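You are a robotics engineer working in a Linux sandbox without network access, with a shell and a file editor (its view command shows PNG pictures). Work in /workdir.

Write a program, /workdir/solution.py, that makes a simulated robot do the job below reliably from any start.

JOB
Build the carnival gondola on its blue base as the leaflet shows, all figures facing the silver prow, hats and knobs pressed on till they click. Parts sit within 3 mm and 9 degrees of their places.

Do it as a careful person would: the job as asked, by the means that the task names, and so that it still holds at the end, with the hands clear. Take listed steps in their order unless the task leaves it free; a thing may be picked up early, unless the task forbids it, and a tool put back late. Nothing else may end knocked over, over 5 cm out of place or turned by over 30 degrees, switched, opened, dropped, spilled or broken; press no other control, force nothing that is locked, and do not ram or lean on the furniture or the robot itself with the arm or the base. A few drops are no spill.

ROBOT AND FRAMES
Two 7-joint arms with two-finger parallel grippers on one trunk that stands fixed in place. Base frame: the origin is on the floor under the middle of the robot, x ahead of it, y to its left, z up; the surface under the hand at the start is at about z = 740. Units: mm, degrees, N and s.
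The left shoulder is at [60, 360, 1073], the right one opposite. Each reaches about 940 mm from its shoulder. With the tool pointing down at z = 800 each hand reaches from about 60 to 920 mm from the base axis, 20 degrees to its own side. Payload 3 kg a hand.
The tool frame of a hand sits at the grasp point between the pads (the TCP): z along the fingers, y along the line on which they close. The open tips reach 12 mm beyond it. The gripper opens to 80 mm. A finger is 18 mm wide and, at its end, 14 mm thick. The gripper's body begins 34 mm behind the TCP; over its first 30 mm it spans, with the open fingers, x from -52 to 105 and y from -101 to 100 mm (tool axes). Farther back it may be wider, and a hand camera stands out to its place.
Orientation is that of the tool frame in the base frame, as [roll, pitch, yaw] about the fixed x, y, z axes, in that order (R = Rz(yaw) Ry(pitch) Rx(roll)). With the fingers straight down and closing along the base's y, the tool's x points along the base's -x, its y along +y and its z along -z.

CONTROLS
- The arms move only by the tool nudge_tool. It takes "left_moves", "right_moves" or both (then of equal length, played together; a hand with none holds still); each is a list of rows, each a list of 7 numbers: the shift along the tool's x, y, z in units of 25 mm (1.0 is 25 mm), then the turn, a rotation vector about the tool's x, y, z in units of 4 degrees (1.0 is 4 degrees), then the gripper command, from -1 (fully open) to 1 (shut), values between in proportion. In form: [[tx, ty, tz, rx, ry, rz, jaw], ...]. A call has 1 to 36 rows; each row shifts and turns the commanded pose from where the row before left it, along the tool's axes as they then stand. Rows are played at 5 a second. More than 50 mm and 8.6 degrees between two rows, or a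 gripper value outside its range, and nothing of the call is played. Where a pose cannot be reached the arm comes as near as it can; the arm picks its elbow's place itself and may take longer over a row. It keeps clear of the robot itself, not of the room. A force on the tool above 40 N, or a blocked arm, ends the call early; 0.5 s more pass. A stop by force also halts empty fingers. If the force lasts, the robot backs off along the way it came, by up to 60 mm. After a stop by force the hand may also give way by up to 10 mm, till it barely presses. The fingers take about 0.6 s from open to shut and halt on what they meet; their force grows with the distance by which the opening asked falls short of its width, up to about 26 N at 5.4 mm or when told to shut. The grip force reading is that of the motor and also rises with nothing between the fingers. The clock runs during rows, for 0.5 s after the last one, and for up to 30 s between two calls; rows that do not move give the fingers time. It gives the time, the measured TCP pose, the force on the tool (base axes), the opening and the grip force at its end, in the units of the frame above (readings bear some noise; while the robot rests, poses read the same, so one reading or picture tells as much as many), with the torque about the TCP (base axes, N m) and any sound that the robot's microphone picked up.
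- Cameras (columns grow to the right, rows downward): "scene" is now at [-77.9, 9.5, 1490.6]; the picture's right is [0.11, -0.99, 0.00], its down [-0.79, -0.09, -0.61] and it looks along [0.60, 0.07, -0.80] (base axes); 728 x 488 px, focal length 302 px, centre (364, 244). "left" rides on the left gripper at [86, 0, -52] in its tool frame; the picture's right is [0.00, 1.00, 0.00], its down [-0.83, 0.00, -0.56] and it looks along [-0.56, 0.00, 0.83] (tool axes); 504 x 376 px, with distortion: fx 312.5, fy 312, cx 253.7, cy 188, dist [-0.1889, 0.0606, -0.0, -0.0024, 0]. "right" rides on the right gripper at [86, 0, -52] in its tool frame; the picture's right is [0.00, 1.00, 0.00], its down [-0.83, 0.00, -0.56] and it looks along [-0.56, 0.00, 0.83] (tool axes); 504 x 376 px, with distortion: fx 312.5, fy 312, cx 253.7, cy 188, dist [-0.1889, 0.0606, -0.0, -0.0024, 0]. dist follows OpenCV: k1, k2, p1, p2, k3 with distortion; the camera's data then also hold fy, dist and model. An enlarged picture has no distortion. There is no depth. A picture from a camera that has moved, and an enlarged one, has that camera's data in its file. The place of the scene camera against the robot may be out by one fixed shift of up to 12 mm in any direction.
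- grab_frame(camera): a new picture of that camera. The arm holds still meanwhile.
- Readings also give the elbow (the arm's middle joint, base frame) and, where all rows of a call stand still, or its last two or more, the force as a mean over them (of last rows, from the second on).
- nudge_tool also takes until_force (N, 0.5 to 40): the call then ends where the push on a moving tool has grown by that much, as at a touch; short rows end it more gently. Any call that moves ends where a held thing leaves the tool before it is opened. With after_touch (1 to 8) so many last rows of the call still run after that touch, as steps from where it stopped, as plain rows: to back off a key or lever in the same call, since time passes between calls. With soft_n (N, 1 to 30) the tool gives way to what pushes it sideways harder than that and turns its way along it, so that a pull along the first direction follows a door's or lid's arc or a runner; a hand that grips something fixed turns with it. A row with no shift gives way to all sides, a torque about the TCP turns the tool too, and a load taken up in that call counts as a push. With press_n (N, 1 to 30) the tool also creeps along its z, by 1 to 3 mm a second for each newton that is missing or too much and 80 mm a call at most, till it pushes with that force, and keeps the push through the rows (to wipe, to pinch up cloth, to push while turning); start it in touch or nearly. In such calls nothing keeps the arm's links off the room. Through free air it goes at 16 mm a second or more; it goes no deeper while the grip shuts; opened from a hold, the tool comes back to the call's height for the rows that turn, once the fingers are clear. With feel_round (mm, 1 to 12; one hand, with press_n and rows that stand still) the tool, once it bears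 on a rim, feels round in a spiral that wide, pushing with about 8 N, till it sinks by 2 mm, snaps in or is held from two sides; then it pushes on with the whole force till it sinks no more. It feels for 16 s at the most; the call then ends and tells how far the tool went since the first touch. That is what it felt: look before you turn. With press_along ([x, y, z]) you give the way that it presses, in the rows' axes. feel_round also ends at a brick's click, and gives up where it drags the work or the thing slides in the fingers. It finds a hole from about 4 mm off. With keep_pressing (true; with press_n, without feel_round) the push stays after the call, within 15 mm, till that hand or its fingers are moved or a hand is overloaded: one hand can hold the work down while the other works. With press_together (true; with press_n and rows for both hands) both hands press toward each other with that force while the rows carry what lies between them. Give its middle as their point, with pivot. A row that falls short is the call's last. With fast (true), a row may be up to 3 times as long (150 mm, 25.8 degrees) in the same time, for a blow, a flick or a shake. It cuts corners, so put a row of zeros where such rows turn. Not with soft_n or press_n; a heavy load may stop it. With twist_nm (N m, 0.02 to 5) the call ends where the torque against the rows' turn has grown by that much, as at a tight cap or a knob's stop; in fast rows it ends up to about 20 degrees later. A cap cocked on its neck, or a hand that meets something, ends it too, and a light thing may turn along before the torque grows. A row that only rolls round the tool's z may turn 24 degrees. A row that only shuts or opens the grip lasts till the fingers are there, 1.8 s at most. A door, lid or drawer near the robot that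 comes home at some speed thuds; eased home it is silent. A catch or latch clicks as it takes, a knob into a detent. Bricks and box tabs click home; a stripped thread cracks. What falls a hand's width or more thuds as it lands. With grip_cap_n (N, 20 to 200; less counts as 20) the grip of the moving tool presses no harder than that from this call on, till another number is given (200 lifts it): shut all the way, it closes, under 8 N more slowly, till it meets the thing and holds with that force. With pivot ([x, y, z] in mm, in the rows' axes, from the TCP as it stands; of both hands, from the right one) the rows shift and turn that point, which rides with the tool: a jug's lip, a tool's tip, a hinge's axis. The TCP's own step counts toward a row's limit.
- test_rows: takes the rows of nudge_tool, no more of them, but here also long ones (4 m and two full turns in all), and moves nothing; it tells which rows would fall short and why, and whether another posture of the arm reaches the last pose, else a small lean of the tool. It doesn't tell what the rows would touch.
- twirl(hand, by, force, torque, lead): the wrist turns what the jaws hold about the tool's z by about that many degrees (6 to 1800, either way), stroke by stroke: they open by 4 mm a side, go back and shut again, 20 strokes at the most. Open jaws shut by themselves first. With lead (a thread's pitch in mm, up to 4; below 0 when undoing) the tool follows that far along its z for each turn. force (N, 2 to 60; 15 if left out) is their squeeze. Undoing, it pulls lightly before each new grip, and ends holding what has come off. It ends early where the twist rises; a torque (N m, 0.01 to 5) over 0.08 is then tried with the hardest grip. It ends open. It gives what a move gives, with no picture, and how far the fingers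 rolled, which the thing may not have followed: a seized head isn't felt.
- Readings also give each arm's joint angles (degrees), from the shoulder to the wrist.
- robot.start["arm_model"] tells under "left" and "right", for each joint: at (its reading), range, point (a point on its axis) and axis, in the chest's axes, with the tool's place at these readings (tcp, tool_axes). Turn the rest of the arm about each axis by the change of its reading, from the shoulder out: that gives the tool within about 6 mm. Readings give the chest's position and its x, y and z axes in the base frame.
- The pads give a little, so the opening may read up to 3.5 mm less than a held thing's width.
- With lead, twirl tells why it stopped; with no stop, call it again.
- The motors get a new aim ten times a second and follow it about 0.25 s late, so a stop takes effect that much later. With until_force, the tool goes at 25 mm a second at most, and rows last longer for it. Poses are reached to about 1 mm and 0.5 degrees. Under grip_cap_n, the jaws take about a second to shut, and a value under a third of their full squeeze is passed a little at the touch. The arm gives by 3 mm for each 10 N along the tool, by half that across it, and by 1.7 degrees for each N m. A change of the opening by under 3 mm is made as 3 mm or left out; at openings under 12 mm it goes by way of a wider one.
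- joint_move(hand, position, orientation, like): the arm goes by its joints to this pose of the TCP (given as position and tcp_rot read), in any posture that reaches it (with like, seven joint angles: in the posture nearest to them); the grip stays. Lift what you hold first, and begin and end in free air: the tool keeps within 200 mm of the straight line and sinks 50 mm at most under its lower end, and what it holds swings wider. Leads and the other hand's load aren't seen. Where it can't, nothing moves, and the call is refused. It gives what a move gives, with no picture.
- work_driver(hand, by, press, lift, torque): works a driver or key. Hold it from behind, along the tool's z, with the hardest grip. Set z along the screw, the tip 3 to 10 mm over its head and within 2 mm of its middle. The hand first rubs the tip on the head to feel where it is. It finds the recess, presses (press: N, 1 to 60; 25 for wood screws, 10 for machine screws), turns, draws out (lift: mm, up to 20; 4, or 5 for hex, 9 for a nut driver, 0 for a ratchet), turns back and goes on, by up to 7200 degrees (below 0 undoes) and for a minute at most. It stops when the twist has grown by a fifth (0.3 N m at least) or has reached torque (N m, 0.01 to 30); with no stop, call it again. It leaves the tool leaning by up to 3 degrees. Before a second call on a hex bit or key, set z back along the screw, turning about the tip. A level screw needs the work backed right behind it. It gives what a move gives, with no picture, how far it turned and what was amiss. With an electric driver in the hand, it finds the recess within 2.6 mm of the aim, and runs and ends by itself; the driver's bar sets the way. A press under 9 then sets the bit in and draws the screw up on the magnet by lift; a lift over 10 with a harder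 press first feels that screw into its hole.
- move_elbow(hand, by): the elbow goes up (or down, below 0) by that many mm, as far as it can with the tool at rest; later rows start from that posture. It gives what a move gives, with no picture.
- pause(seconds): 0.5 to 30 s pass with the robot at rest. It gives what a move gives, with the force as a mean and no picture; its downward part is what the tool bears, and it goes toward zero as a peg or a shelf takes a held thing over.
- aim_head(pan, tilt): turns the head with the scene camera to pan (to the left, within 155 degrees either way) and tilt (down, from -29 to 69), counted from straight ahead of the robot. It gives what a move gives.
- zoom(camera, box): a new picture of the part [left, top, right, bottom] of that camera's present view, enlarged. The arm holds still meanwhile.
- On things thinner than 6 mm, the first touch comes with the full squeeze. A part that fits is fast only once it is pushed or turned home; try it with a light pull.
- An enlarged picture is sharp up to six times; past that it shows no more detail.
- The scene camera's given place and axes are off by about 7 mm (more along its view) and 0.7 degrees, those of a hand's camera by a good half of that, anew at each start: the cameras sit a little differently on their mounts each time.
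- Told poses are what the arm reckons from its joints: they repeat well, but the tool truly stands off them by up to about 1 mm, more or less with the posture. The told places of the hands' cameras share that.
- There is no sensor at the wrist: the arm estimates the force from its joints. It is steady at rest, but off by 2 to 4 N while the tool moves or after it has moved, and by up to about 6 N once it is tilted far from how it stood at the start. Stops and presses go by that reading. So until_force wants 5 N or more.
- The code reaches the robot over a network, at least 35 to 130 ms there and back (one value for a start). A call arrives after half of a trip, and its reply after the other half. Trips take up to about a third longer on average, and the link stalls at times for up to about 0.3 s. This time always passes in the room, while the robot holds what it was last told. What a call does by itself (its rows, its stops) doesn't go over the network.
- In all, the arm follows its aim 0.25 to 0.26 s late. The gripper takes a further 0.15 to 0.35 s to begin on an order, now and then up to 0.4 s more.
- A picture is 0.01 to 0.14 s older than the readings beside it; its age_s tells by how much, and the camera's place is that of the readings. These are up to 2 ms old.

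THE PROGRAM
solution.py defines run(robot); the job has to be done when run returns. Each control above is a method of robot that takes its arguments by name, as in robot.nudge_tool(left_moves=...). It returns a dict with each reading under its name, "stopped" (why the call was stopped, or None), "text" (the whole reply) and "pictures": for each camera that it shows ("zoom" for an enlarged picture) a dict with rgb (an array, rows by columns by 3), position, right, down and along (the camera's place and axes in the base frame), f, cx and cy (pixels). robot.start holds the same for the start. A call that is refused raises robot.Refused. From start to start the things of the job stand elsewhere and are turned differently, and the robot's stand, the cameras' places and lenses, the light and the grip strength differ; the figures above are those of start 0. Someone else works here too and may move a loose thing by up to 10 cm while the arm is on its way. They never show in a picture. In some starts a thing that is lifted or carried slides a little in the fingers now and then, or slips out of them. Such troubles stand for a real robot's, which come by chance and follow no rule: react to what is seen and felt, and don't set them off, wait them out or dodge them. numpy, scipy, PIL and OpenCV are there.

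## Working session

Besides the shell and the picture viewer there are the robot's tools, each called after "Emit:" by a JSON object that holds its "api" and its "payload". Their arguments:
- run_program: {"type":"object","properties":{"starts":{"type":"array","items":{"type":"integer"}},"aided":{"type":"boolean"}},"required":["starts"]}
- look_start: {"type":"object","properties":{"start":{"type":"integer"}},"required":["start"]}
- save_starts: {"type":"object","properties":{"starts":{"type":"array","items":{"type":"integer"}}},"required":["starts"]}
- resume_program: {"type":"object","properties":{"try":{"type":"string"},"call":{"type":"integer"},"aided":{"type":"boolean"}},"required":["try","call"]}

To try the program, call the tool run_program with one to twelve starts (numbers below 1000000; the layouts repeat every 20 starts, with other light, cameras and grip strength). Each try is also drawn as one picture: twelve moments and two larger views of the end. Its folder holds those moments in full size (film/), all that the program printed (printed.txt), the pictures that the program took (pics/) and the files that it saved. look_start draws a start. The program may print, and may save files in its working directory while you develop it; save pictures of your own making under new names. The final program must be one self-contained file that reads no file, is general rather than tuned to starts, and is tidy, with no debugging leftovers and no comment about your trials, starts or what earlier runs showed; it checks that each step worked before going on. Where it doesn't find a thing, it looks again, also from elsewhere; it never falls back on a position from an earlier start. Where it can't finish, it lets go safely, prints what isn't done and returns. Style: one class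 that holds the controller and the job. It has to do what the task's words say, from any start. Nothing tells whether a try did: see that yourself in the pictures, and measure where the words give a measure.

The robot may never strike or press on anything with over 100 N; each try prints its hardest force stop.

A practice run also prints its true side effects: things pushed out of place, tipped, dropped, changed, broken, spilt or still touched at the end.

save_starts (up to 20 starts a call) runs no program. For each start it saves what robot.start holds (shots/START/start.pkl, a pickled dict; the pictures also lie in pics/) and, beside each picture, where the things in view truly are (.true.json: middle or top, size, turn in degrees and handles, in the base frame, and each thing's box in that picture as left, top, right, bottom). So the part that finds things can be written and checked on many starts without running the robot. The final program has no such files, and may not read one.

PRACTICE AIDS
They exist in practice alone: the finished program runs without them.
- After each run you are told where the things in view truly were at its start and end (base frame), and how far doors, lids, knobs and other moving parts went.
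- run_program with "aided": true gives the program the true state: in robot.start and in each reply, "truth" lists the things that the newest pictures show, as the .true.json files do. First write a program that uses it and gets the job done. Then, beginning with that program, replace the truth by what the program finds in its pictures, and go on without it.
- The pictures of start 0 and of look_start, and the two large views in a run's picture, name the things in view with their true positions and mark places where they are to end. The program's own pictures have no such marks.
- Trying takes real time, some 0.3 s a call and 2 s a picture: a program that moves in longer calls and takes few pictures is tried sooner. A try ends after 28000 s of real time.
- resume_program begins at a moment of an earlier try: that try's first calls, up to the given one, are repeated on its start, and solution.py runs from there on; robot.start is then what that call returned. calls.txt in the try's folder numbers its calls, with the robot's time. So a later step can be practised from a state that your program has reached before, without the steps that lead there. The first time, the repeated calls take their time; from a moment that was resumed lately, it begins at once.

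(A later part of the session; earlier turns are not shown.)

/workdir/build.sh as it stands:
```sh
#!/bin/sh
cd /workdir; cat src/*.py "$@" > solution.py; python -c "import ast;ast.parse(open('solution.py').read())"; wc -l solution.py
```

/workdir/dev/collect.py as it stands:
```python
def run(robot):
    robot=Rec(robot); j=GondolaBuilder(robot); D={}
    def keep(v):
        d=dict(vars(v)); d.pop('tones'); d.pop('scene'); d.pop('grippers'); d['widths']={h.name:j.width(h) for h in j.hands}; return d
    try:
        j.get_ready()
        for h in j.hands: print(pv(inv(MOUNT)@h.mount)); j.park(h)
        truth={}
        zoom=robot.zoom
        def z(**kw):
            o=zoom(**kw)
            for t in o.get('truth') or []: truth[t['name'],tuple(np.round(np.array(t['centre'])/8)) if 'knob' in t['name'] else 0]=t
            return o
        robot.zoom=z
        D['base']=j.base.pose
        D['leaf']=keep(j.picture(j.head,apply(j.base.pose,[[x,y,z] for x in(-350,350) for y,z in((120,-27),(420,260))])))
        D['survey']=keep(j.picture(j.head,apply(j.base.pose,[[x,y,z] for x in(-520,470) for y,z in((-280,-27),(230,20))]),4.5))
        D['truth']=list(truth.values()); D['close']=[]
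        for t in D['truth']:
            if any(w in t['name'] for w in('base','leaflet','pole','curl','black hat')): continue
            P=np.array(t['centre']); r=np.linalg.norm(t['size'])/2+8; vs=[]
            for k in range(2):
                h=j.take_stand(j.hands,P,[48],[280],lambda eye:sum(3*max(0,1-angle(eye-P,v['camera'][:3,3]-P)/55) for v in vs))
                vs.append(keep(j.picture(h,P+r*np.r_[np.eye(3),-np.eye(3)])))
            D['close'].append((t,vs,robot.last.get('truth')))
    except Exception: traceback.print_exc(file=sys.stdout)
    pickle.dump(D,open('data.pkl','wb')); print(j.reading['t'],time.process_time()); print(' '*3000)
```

View /tmp/m.png

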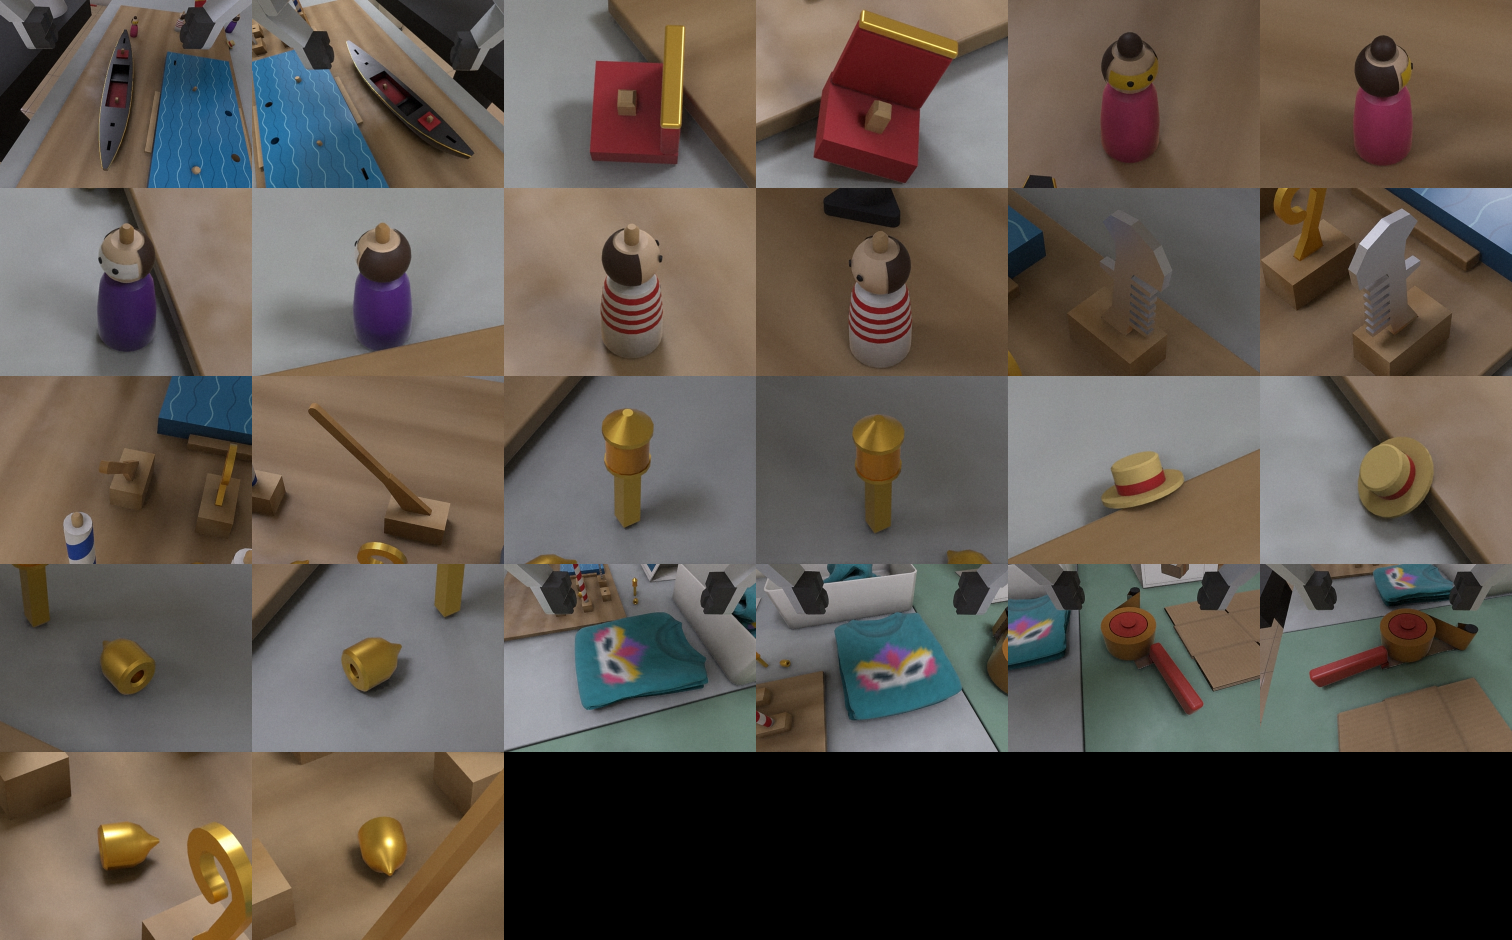

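View /tmp/s.png

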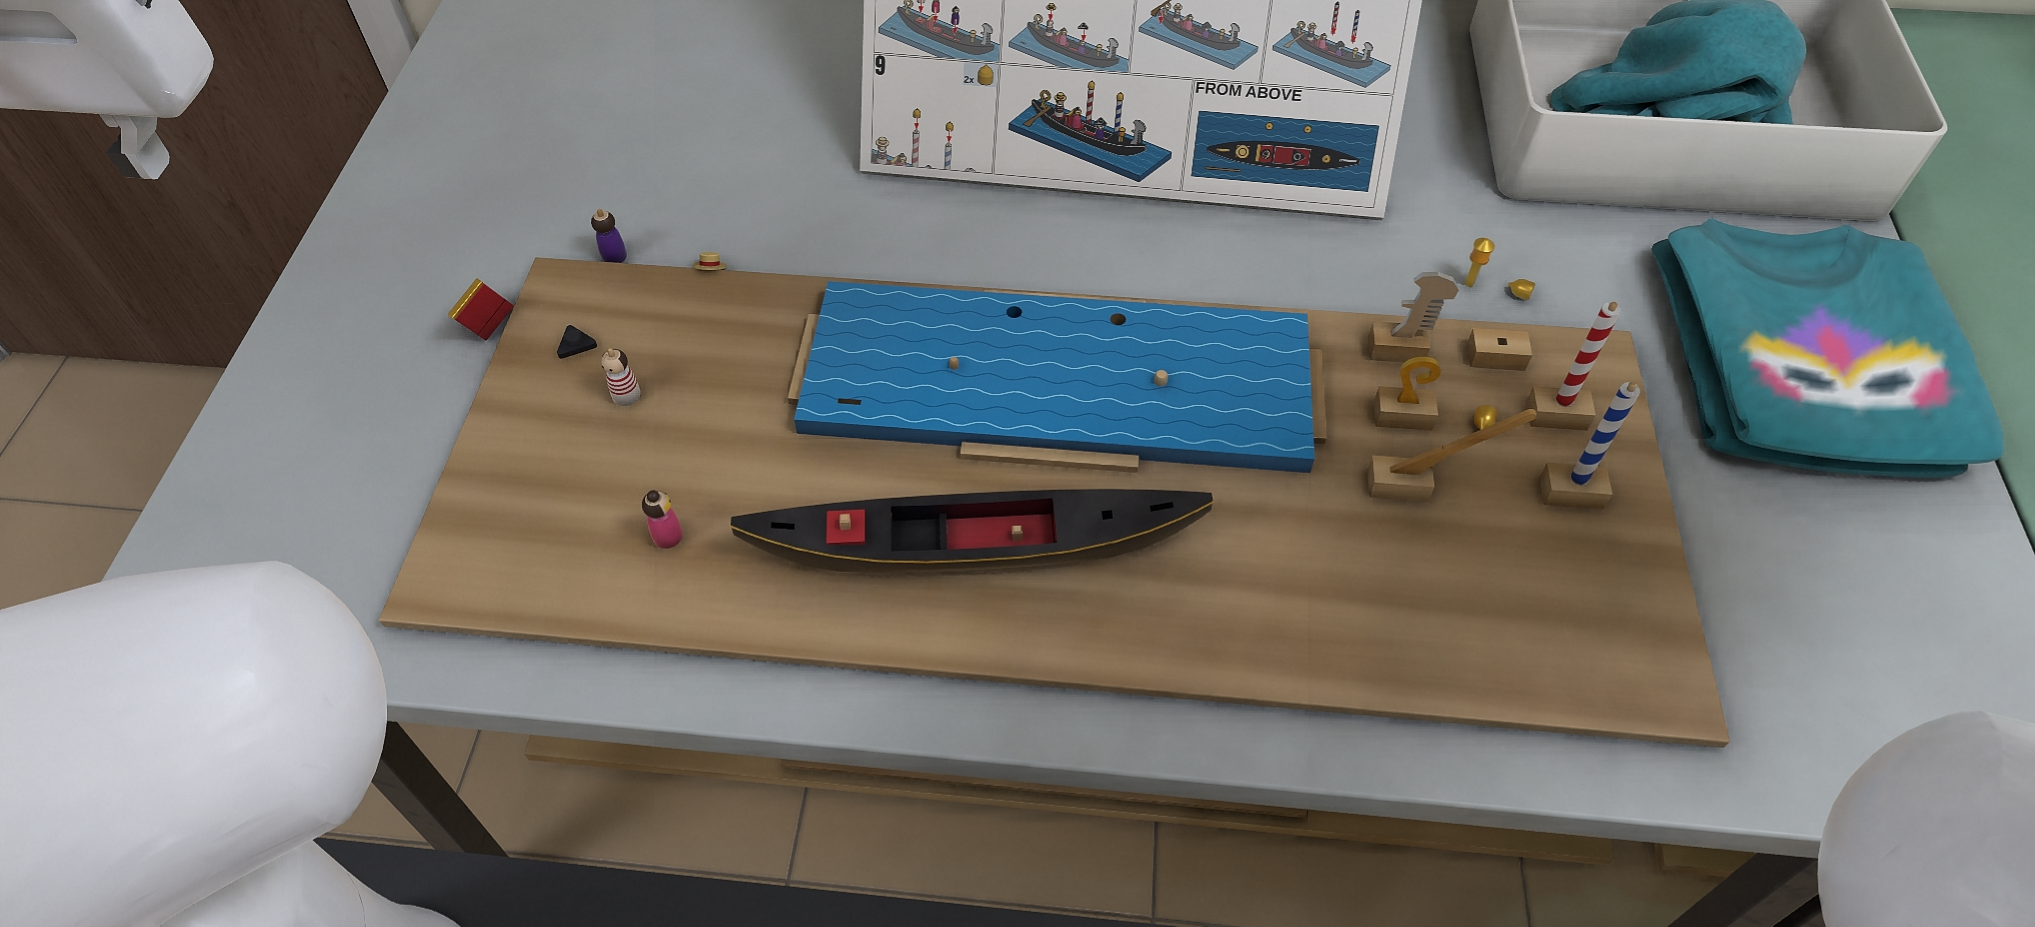

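```bash
cd /workdir && sed -i "s/if any(w in t\['name'\] for w in('base','leaflet','pole','curl','black hat')): continue/if not any(w in t['name'] for w in('hull','seat','figure','comb','oar','lantern',' hat','knob','curl','red striped')) or 'board' in t['name']: continue/" dev/collect.py && grep -n "not any" dev/collect.py && ./build.sh dev/rec.py dev/collect.py
```

```text
20:            if not any(w in t['name'] for w in('hull','seat','figure','comb','oar','lantern',' hat','knob','curl','red striped')) or 'board' in t['name']: continue
1172 solution.py
```

Emit:
{"api": "run_program", "payload": {"starts": [1,2,3,4,5,6,7,8,9,10], "aided": true}}

```text
start 1: the program ran to its end; ended at 165 s after 135 calls; force stops 0; side effects: none; picture: runs/011_start1/film.png
truly, at the start (base frame, mm): gondola hull middle [446.0, -120.0, 773.0], turned -90.0 degrees; red seat middle [587.0, 309.0, 767.0], turned 125.0 degrees; pink lady figure middle [679.0, 96.0, 765.0], turned 124.0 degrees; purple gentleman figure middle [404.0, 81.0, 776.0], turned 56.0 degrees; striped gondolier figure middle [462.0, 245.0, 776.0], turned -105.0 degrees; silver prow comb middle [633.0, -369.0, 793.0], turned -90.0 degrees; gold stern curl middle [573.0, -360.0, 783.0], turned -90.0 degrees; wooden oar middle [513.0, -379.0, 797.0], turned -90.0 degrees; little lantern middle [485.0, -339.0, 775.0], turned 131.0 degrees; red striped pole middle [583.0, -465.0, 810.0], turned -90.0 degrees; blue striped pole middle [518.0, -465.0, 810.0], turned -90.0 degrees; straw hat middle [404.0, 140.0, 756.0], turned -14.0 degrees; black hat middle [583.0, 229.0, 757.0], turned -90.0 degrees; gold knob middle [596.0, -369.0, 758.0], turned 5.0 degrees; gold knob middle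 [606.0, -404.0, 758.0], turned -26.0 degrees; gondola work board middle [508.0, -120.0, 754.0], turned -90.0 degrees
truly, at the end (base frame, mm): gondola hull middle [446.0, -120.0, 773.0], turned -90.0 degrees; red seat middle [587.0, 309.0, 767.0], turned 125.0 degrees; pink lady figure middle [679.0, 96.0, 765.0], turned 124.0 degrees; purple gentleman figure middle [404.0, 81.0, 776.0], turned 56.0 degrees; striped gondolier figure middle [462.0, 245.0, 776.0], turned -105.0 degrees; silver prow comb middle [633.0, -369.0, 793.0], turned -90.0 degrees; gold stern curl middle [573.0, -360.0, 783.0], turned -90.0 degrees; wooden oar middle [513.0, -379.0, 797.0], turned -90.0 degrees; little lantern middle [485.0, -339.0, 775.0], turned 131.0 degrees; red striped pole middle [583.0, -465.0, 810.0], turned -90.0 degrees; blue striped pole middle [518.0, -465.0, 810.0], turned -90.0 degrees; straw hat middle [404.0, 140.0, 756.0], turned -14.0 degrees; black hat middle [583.0, 229.0, 757.0], turned -90.0 degrees; gold knob middle [596.0, -369.0, 758.0], turned 5.0 degrees; gold knob middle [606.0, -404.0, 758.0], turned -26.0 degrees; gondola work board middle [508.0, -120.0, 754.0], turned -90.0 degrees

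start 2: the program ran to its end; ended at 160 s after 142 calls; force stops 0; side effects: none; picture: runs/011_start2/film.png
truly, at the start (base frame, mm): gondola hull middle [396.0, -20.0, 773.0], turned -90.0 degrees; red seat middle [417.0, 293.0, 772.0], turned -96.0 degrees; pink lady figure middle [435.0, 333.0, 776.0], turned 91.0 degrees; purple gentleman figure middle [328.0, 161.0, 776.0], turned 84.0 degrees; striped gondolier figure middle [339.0, 77.0, 776.0], turned -129.0 degrees; silver prow comb middle [583.0, -270.0, 793.0], turned -90.0 degrees; gold stern curl middle [523.0, -261.0, 783.0], turned -90.0 degrees; wooden oar middle [463.0, -280.0, 797.0], turned -90.0 degrees; little lantern middle [615.0, -318.0, 775.0], turned -77.0 degrees; red striped pole middle [533.0, -365.0, 810.0], turned -90.0 degrees; blue striped pole middle [468.0, -365.0, 810.0], turned -90.0 degrees; straw hat middle [600.0, 244.0, 756.0], turned 1.0 degrees; black hat middle [533.0, 329.0, 757.0], turned -90.0 degrees; gold knob middle [399.0, -363.0, 758.0], turned 32.0 degrees; gold knob middle [429.0, -255.0, 758.0], turned -157.0 degrees; canal base middle [533.0, -20.0, 763.0], turned -90.0 degrees
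truly, at the end (base frame, mm): gondola hull middle [396.0, -20.0, 773.0], turned -90.0 degrees; red seat middle [417.0, 293.0, 772.0], turned -96.0 degrees; pink lady figure middle [435.0, 333.0, 776.0], turned 91.0 degrees; purple gentleman figure middle [328.0, 161.0, 776.0], turned 84.0 degrees; striped gondolier figure middle [339.0, 77.0, 776.0], turned -129.0 degrees; silver prow comb middle [583.0, -270.0, 793.0], turned -90.0 degrees; gold stern curl middle [523.0, -261.0, 783.0], turned -90.0 degrees; wooden oar middle [463.0, -280.0, 797.0], turned -90.0 degrees; little lantern middle [615.0, -318.0, 775.0], turned -77.0 degrees; red striped pole middle [533.0, -365.0, 810.0], turned -90.0 degrees; blue striped pole middle [468.0, -365.0, 810.0], turned -90.0 degrees; straw hat middle [600.0, 244.0, 756.0], turned 1.0 degrees; black hat middle [533.0, 329.0, 757.0], turned -90.0 degrees; gold knob middle [399.0, -363.0, 758.0], turned 32.0 degrees; gold knob middle [429.0, -255.0, 758.0], turned -157.0 degrees; gondola work board middle [458.0, -20.0, 754.0], turned -90.0 degrees

start 3: the program ran to its end; ended at 161 s after 138 calls; force stops 0; side effects: none; picture: runs/011_start3/film.png
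truly, at the start (base frame, mm): gondola hull middle [396.0, 30.0, 773.0], turned -90.0 degrees; red seat middle [653.0, 357.0, 755.0], turned 134.0 degrees; pink lady figure middle [608.0, 283.0, 776.0], turned 97.0 degrees; purple gentleman figure middle [452.0, 313.0, 776.0], turned -73.0 degrees; striped gondolier figure middle [532.0, 461.0, 765.0], turned 27.0 degrees; silver prow comb middle [583.0, -219.0, 793.0], turned -90.0 degrees; gold stern curl middle [523.0, -210.0, 783.0], turned -90.0 degrees; wooden oar middle [463.0, -229.0, 797.0], turned -90.0 degrees; little lantern middle [560.0, -247.0, 775.0], turned -72.0 degrees; red striped pole middle [533.0, -315.0, 810.0], turned -90.0 degrees; blue striped pole middle [468.0, -315.0, 810.0], turned -90.0 degrees; straw hat middle [324.0, 204.0, 756.0], turned -28.0 degrees; black hat middle [533.0, 379.0, 757.0], turned -90.0 degrees; gold knob middle [508.0, -308.0, 758.0], turned -34.0 degrees; canal base middle [533.0, 30.0, 763.0], turned -90.0 degrees; gondola work board middle [458.0, 30.0, 754.0], turned -90.0 degrees
truly, at the end (base frame, mm): gondola hull middle [396.0, 30.0, 773.0], turned -90.0 degrees; red seat middle [653.0, 357.0, 755.0], turned 134.0 degrees; pink lady figure middle [608.0, 283.0, 776.0], turned 97.0 degrees; purple gentleman figure middle [452.0, 313.0, 776.0], turned -73.0 degrees; striped gondolier figure middle [532.0, 461.0, 765.0], turned 27.0 degrees; silver prow comb middle [583.0, -219.0, 793.0], turned -90.0 degrees; gold stern curl middle [523.0, -210.0, 783.0], turned -90.0 degrees; wooden oar middle [463.0, -229.0, 797.0], turned -90.0 degrees; little lantern middle [560.0, -247.0, 775.0], turned -72.0 degrees; red striped pole middle [533.0, -315.0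, 810.0], turned -90.0 degrees; blue striped pole middle [468.0, -315.0, 810.0], turned -90.0 degrees; straw hat middle [324.0, 204.0, 756.0], turned -28.0 degrees; black hat middle [533.0, 379.0, 757.0], turned -90.0 degrees; gold knob middle [494.0, -239.0, 758.0], turned -106.0 degrees; gold knob middle [508.0, -308.0, 758.0], turned -34.0 degrees; canal base middle [533.0, 30.0, 763.0], turned -90.0 degrees

start 4: the program ran to its end; ended at 172 s after 140 calls; force stops 0; side effects: none; picture: runs/011_start4/film.png
truly, at the start (base frame, mm): gondola hull middle [496.0, -20.0, 773.0], turned -90.0 degrees; red seat middle [438.0, 119.0, 772.0], turned 6.0 degrees; pink lady figure middle [652.0, 202.0, 776.0], turned 104.0 degrees; purple gentleman figure middle [640.0, 385.0, 776.0], turned -23.0 degrees; striped gondolier figure middle [536.0, 295.0, 776.0], turned -150.0 degrees; silver prow comb middle [683.0, -269.0, 793.0], turned -90.0 degrees; gold stern curl middle [623.0, -260.0, 783.0], turned -90.0 degrees; wooden oar middle [563.0, -279.0, 797.0], turned -90.0 degrees; little lantern middle [735.0, -355.0, 764.0], turned -20.0 degrees; red striped pole middle [633.0, -365.0, 810.0], turned -90.0 degrees; blue striped pole middle [568.0, -365.0, 810.0], turned -90.0 degrees; straw hat middle [600.0, 226.0, 756.0], turned 97.0 degrees; black hat middle [633.0, 329.0, 757.0], turned -90.0 degrees; gold knob middle [774.0, -247.0, 747.0], turned -179.0 degrees; gold knob middle [619.0, -334.0, 758.0], turned 66.0 degrees; gondola work board middle [558.0, -20.0, 754.0], turned -90.0 degrees
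truly, at the end (base frame, mm): gondola hull middle [496.0, -20.0, 773.0], turned -90.0 degrees; red seat middle [438.0, 119.0, 772.0], turned 6.0 degrees; pink lady figure middle [652.0, 202.0, 776.0], turned 104.0 degrees; purple gentleman figure middle [640.0, 385.0, 776.0], turned -23.0 degrees; striped gondolier figure middle [536.0, 295.0, 776.0], turned -150.0 degrees; silver prow comb middle [683.0, -269.0, 793.0], turned -90.0 degrees; gold stern curl middle [623.0, -260.0, 783.0], turned -90.0 degrees; wooden oar middle [563.0, -279.0, 797.0], turned -90.0 degrees; little lantern middle [735.0, -355.0, 764.0], turned -20.0 degrees; red striped pole middle [633.0, -365.0, 810.0], turned -90.0 degrees; blue striped pole middle [568.0, -365.0, 810.0], turned -90.0 degrees; straw hat middle [600.0, 226.0, 756.0], turned 97.0 degrees; black hat middle [633.0, 329.0, 757.0], turned -90.0 degrees; gold knob middle [774.0, -247.0, 747.0], turned -179.0 degrees; gold knob middle [619.0, -334.0, 758.0], turned 66.0 degrees; gondola work board middle [558.0, -20.0, 754.0], turned -90.0 degrees

start 5: the program ran to its end; ended at 163 s after 137 calls; force stops 0; side effects: none; picture: runs/011_start5/film.png
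truly, at the start (base frame, mm): gondola hull middle [396.0, 30.0, 773.0], turned -90.0 degrees; red seat middle [421.0, 310.0, 772.0], turned 38.0 degrees; pink lady figure middle [464.0, 439.0, 776.0], turned 169.0 degrees; purple gentleman figure middle [383.0, 253.0, 776.0], turned -87.0 degrees; striped gondolier figure middle [652.0, 387.0, 749.0], turned -90.0 degrees; silver prow comb middle [583.0, -219.0, 793.0], turned -90.0 degrees; gold stern curl middle [523.0, -210.0, 783.0], turned -90.0 degrees; wooden oar middle [463.0, -229.0, 797.0], turned -90.0 degrees; little lantern middle [551.0, -246.0, 775.0], turned 88.0 degrees; red striped pole middle [533.0, -315.0, 810.0], turned -90.0 degrees; blue striped pole middle [468.0, -315.0, 810.0], turned -90.0 degrees; straw hat middle [684.0, 266.0, 745.0], turned 42.0 degrees; black hat middle [533.0, 379.0, 757.0], turned -90.0 degrees; gold knob middle [428.0, -189.0, 758.0], turned 66.0 degrees; gold knob middle [499.0, -268.0, 758.0], turned 84.0 degrees; canal base middle [533.0, 30.0, 763.0], turned -90.0 degrees
truly, at the end (base frame, mm): gondola hull middle [396.0, 30.0, 773.0], turned -90.0 degrees; red seat middle [421.0, 310.0, 772.0], turned 38.0 degrees; pink lady figure middle [464.0, 439.0, 776.0], turned 169.0 degrees; purple gentleman figure middle [383.0, 253.0, 776.0], turned -87.0 degrees; striped gondolier figure middle [652.0, 387.0, 749.0], turned -90.0 degrees; silver prow comb middle [583.0, -219.0, 793.0], turned -90.0 degrees; gold stern curl middle [523.0, -210.0, 783.0], turned -90.0 degrees; wooden oar middle [463.0, -229.0, 797.0], turned -90.0 degrees; little lantern middle [551.0, -246.0, 775.0], turned 88.0 degrees; red striped pole middle [533.0, -315.0, 810.0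], turned -90.0 degrees; blue striped pole middle [468.0, -315.0, 810.0], turned -90.0 degrees; straw hat middle [684.0, 266.0, 745.0], turned 42.0 degrees; black hat middle [533.0, 379.0, 757.0], turned -90.0 degrees; gold knob middle [428.0, -189.0, 758.0], turned 66.0 degrees; gold knob middle [499.0, -268.0, 758.0], turned 84.0 degrees; gondola work board middle [458.0, 30.0, 754.0], turned -90.0 degrees

start 6: the program ran to its end; ended at 179 s after 143 calls; force stops 0; side effects: none; picture: runs/011_start6/film.png
truly, at the start (base frame, mm): gondola hull middle [396.0, -20.0, 773.0], turned -90.0 degrees; red seat middle [444.0, 381.0, 772.0], turned -106.0 degrees; pink lady figure middle [310.0, 5.0, 776.0], turned 9.0 degrees; purple gentleman figure middle [616.0, 248.0, 776.0], turned 65.0 degrees; striped gondolier figure middle [339.0, 230.0, 776.0], turned 103.0 degrees; silver prow comb middle [583.0, -269.0, 793.0], turned -90.0 degrees; gold stern curl middle [523.0, -260.0, 783.0], turned -90.0 degrees; wooden oar middle [463.0, -279.0, 797.0], turned -90.0 degrees; little lantern middle [672.0, -302.0, 764.0], turned -153.0 degrees; red striped pole middle [533.0, -365.0, 810.0], turned -90.0 degrees; blue striped pole middle [468.0, -365.0, 810.0], turned -90.0 degrees; straw hat middle [705.0, 313.0, 745.0], turned -136.0 degrees; black hat middle [533.0, 329.0, 757.0], turned -90.0 degrees; gold knob middle [374.0, -289.0, 758.0], turned -11.0 degrees; gold knob middle [433.0, -362.0, 758.0], turned 169.0 degrees; canal base middle [533.0, -20.0, 763.0], turned -90.0 degrees
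truly, at the end (base frame, mm): gondola hull middle [396.0, -20.0, 773.0], turned -90.0 degrees; red seat middle [444.0, 381.0, 772.0], turned -106.0 degrees; pink lady figure middle [310.0, 5.0, 776.0], turned 9.0 degrees; purple gentleman figure middle [616.0, 248.0, 776.0], turned 65.0 degrees; striped gondolier figure middle [339.0, 230.0, 776.0], turned 103.0 degrees; silver prow comb middle [583.0, -269.0, 793.0], turned -90.0 degrees; gold stern curl middle [523.0, -260.0, 783.0], turned -90.0 degrees; wooden oar middle [463.0, -279.0, 797.0], turned -90.0 degrees; little lantern middle [672.0, -302.0, 764.0], turned -153.0 degrees; red striped pole middle [533.0, -365.0, 810.0], turned -90.0 degrees; blue striped pole middle [468.0, -365.0, 810.0], turned -90.0 degrees; straw hat middle [705.0, 313.0, 745.0], turned -136.0 degrees; black hat middle [533.0, 329.0, 757.0], turned -90.0 degrees; gold knob middle [374.0, -289.0, 758.0], turned -11.0 degrees; gold knob middle [433.0, -362.0, 758.0], turned 169.0 degrees; folded teal t-shirt middle [613.0, -554.0, 771.0], turned -89.0 degrees

start 7: the program ran to its end; ended at 163 s after 139 calls; force stops 0; side effects: none; picture: runs/011_start7/film.png
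truly, at the start (base frame, mm): gondola hull middle [396.0, -20.0, 773.0], turned -90.0 degrees; red seat middle [338.0, 163.0, 772.0], turned -88.0 degrees; pink lady figure middle [408.0, 336.0, 776.0], turned -9.0 degrees; purple gentleman figure middle [509.0, 226.0, 776.0], turned -122.0 degrees; striped gondolier figure middle [534.0, 294.0, 776.0], turned -179.0 degrees; silver prow comb middle [583.0, -269.0, 793.0], turned -90.0 degrees; gold stern curl middle [523.0, -260.0, 783.0], turned -90.0 degrees; wooden oar middle [463.0, -279.0, 797.0], turned -90.0 degrees; little lantern middle [655.0, -231.0, 764.0], turned -178.0 degrees; red striped pole middle [533.0, -365.0, 810.0], turned -90.0 degrees; blue striped pole middle [468.0, -365.0, 810.0], turned -90.0 degrees; straw hat middle [407.0, 259.0, 756.0], turned 175.0 degrees; black hat middle [533.0, 329.0, 757.0], turned -90.0 degrees; gold knob middle [427.0, -267.0, 758.0], turned -88.0 degrees; gold knob middle [546.0, -277.0, 758.0], turned 121.0 degrees; canal base middle [533.0, -20.0, 763.0], turned -90.0 degrees
truly, at the end (base frame, mm): gondola hull middle [396.0, -20.0, 773.0], turned -90.0 degrees; red seat middle [338.0, 163.0, 772.0], turned -88.0 degrees; pink lady figure middle [408.0, 336.0, 776.0], turned -9.0 degrees; purple gentleman figure middle [509.0, 226.0, 776.0], turned -122.0 degrees; striped gondolier figure middle [534.0, 294.0, 776.0], turned -179.0 degrees; silver prow comb middle [583.0, -269.0, 793.0], turned -90.0 degrees; gold stern curl middle [523.0, -260.0, 783.0], turned -90.0 degrees; wooden oar middle [463.0, -279.0, 797.0], turned -90.0 degrees; little lantern middle [655.0, -231.0, 764.0], turned -178.0 degrees; red striped pole middle [533.0,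 -365.0, 810.0], turned -90.0 degrees; blue striped pole middle [468.0, -365.0, 810.0], turned -90.0 degrees; straw hat middle [407.0, 259.0, 756.0], turned 175.0 degrees; black hat middle [533.0, 329.0, 757.0], turned -90.0 degrees; gold knob middle [427.0, -267.0, 758.0], turned -88.0 degrees; gold knob middle [546.0, -277.0, 758.0], turned 121.0 degrees; folded teal t-shirt middle [613.0, -554.0, 771.0], turned -89.0 degrees

start 8: the program ran to its end; ended at 170 s after 142 calls; force stops 0; side effects: none; picture: runs/011_start8/film.png
truly, at the start (base frame, mm): gondola hull middle [396.0, -20.0, 773.0], turned -90.0 degrees; red seat middle [595.0, 358.0, 772.0], turned -98.0 degrees; pink lady figure middle [344.0, 205.0, 776.0], turned -131.0 degrees; purple gentleman figure middle [434.0, 343.0, 776.0], turned -154.0 degrees; striped gondolier figure middle [334.0, 8.0, 776.0], turned -123.0 degrees; silver prow comb middle [583.0, -270.0, 793.0], turned -90.0 degrees; gold stern curl middle [523.0, -261.0, 783.0], turned -90.0 degrees; wooden oar middle [463.0, -280.0, 797.0], turned -90.0 degrees; little lantern middle [661.0, -249.0, 764.0], turned -67.0 degrees; red striped pole middle [533.0, -365.0, 810.0], turned -90.0 degrees; blue striped pole middle [468.0, -365.0, 810.0], turned -90.0 degrees; straw hat middle [665.0, 260.0, 745.0], turned -116.0 degrees; black hat middle [533.0, 329.0, 757.0], turned -90.0 degrees; gold knob middle [647.0, -302.0, 747.0], turned -76.0 degrees; gold knob middle [551.0, -229.0, 758.0], turned -19.0 degrees; canal base middle [533.0, -20.0, 763.0], turned -90.0 degrees
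truly, at the end (base frame, mm): gondola hull middle [396.0, -20.0, 773.0], turned -90.0 degrees; red seat middle [595.0, 358.0, 772.0], turned -98.0 degrees; pink lady figure middle [344.0, 205.0, 776.0], turned -131.0 degrees; purple gentleman figure middle [434.0, 343.0, 776.0], turned -154.0 degrees; striped gondolier figure middle [334.0, 8.0, 776.0], turned -123.0 degrees; silver prow comb middle [583.0, -270.0, 793.0], turned -90.0 degrees; gold stern curl middle [523.0, -261.0, 783.0], turned -90.0 degrees; wooden oar middle [463.0, -280.0, 797.0], turned -90.0 degrees; little lantern middle [661.0, -249.0, 764.0], turned -67.0 degrees; red striped pole middle [533.0, -365.0, 810.0], turned -90.0 degrees; blue striped pole middle [468.0, -365.0, 810.0], turned -90.0 degrees; straw hat middle [665.0, 260.0, 745.0], turned -116.0 degrees; black hat middle [533.0, 329.0, 757.0], turned -90.0 degrees; gold knob middle [647.0, -302.0, 747.0], turned -76.0 degrees; gold knob middle [551.0, -229.0, 758.0], turned -19.0 degrees; folded teal t-shirt middle [613.0, -555.0, 771.0], turned -89.0 degrees

start 9: the program ran to its end; ended at 163 s after 139 calls; force stops 0; side effects: none; picture: runs/011_start9/film.png
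truly, at the start (base frame, mm): gondola hull middle [446.0, -20.0, 773.0], turned -90.0 degrees; red seat middle [531.0, 263.0, 772.0], turned -99.0 degrees; pink lady figure middle [706.0, 248.0, 749.0], turned 93.0 degrees; purple gentleman figure middle [442.0, 273.0, 776.0], turned 2.0 degrees; striped gondolier figure middle [417.0, 213.0, 776.0], turned -118.0 degrees; silver prow comb middle [633.0, -270.0, 793.0], turned -90.0 degrees; gold stern curl middle [573.0, -261.0, 783.0], turned -90.0 degrees; wooden oar middle [513.0, -280.0, 797.0], turned -90.0 degrees; little lantern middle [676.0, -351.0, 764.0], turned -142.0 degrees; red striped pole middle [583.0, -365.0, 810.0], turned -90.0 degrees; blue striped pole middle [518.0, -365.0, 810.0], turned -90.0 degrees; straw hat middle [612.0, 229.0, 756.0], turned 153.0 degrees; black hat middle [583.0, 329.0, 757.0], turned -90.0 degrees; gold knob middle [606.0, -239.0, 758.0], turned -78.0 degrees; gold knob middle [443.0, -285.0, 760.0], turned -90.0 degrees; folded teal t-shirt middle [663.0, -555.0, 771.0], turned -89.0 degrees
truly, at the end (base frame, mm): gondola hull middle [446.0, -20.0, 773.0], turned -90.0 degrees; red seat middle [531.0, 263.0, 772.0], turned -99.0 degrees; pink lady figure middle [706.0, 248.0, 749.0], turned 93.0 degrees; purple gentleman figure middle [442.0, 273.0, 776.0], turned 2.0 degrees; striped gondolier figure middle [417.0, 213.0, 776.0], turned -118.0 degrees; silver prow comb middle [633.0, -270.0, 793.0], turned -90.0 degrees; gold stern curl middle [573.0, -261.0, 783.0], turned -90.0 degrees; wooden oar middle [513.0, -280.0, 797.0], turned -90.0 degrees; little lantern middle [676.0, -351.0, 764.0], turned -142.0 degrees; red striped pole middle [583.0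, -365.0, 810.0], turned -90.0 degrees; blue striped pole middle [518.0, -365.0, 810.0], turned -90.0 degrees; straw hat middle [612.0, 229.0, 756.0], turned 153.0 degrees; black hat middle [583.0, 329.0, 757.0], turned -90.0 degrees; gold knob middle [606.0, -239.0, 758.0], turned -78.0 degrees; gold knob middle [443.0, -285.0, 760.0], turned -90.0 degrees; gondola work board middle [508.0, -20.0, 754.0], turned -90.0 degrees

start 10: the program ran to its end; ended at 160 s after 136 calls; force stops 0; side effects: none; picture: runs/011_start10/film.png
truly, at the start (base frame, mm): gondola hull middle [552.0, -52.0, 773.0], turned -84.0 degrees; red seat middle [726.0, 200.0, 772.0], turned -117.0 degrees; pink lady figure middle [489.0, -107.0, 776.0], turned -88.0 degrees; purple gentleman figure middle [572.0, 307.0, 776.0], turned -21.0 degrees; striped gondolier figure middle [780.0, 161.0, 765.0], turned 117.0 degrees; silver prow comb middle [733.0, -320.0, 793.0], turned -90.0 degrees; gold stern curl middle [673.0, -311.0, 783.0], turned -90.0 degrees; wooden oar middle [613.0, -330.0, 797.0], turned -90.0 degrees; little lantern middle [756.0, -417.0, 775.0], turned -55.0 degrees; red striped pole middle [683.0, -415.0, 810.0], turned -90.0 degrees; blue striped pole middle [618.0, -415.0, 810.0], turned -90.0 degrees; straw hat middle [764.0, 267.0, 756.0], turned -21.0 degrees; black hat middle [683.0, 279.0, 757.0], turned -90.0 degrees; gold knob middle [766.0, -365.0, 758.0], turned 39.0 degrees; gold knob middle [669.0, -388.0, 758.0], turned -19.0 degrees; canal base middle [683.0, -70.0, 763.0], turned -90.0 degrees
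truly, at the end (base frame, mm): gondola hull middle [552.0, -52.0, 773.0], turned -84.0 degrees; red seat middle [726.0, 200.0, 772.0], turned -117.0 degrees; pink lady figure middle [489.0, -107.0, 776.0], turned -88.0 degrees; purple gentleman figure middle [572.0, 307.0, 776.0], turned -21.0 degrees; striped gondolier figure middle [780.0, 161.0, 765.0], turned 117.0 degrees; silver prow comb middle [733.0, -320.0, 793.0], turned -90.0 degrees; gold stern curl middle [673.0, -311.0, 783.0], turned -90.0 degrees; wooden oar middle [613.0, -330.0, 797.0], turned -90.0 degrees; little lantern middle [756.0, -417.0, 775.0], turned -55.0 degrees; red striped pole middle [683.0, -415.0, 810.0], turned -90.0 degrees; blue striped pole middle [618.0, -415.0, 810.0], turned -90.0 degrees; straw hat middle [764.0, 267.0, 756.0], turned -21.0 degrees; black hat middle [683.0, 279.0, 757.0], turned -90.0 degrees; gold knob middle [766.0, -365.0, 758.0], turned 39.0 degrees; gold knob middle [669.0, -388.0, 758.0], turned -19.0 degrees; folded teal t-shirt middle [763.0, -605.0, 771.0], turned -89.0 degrees
```

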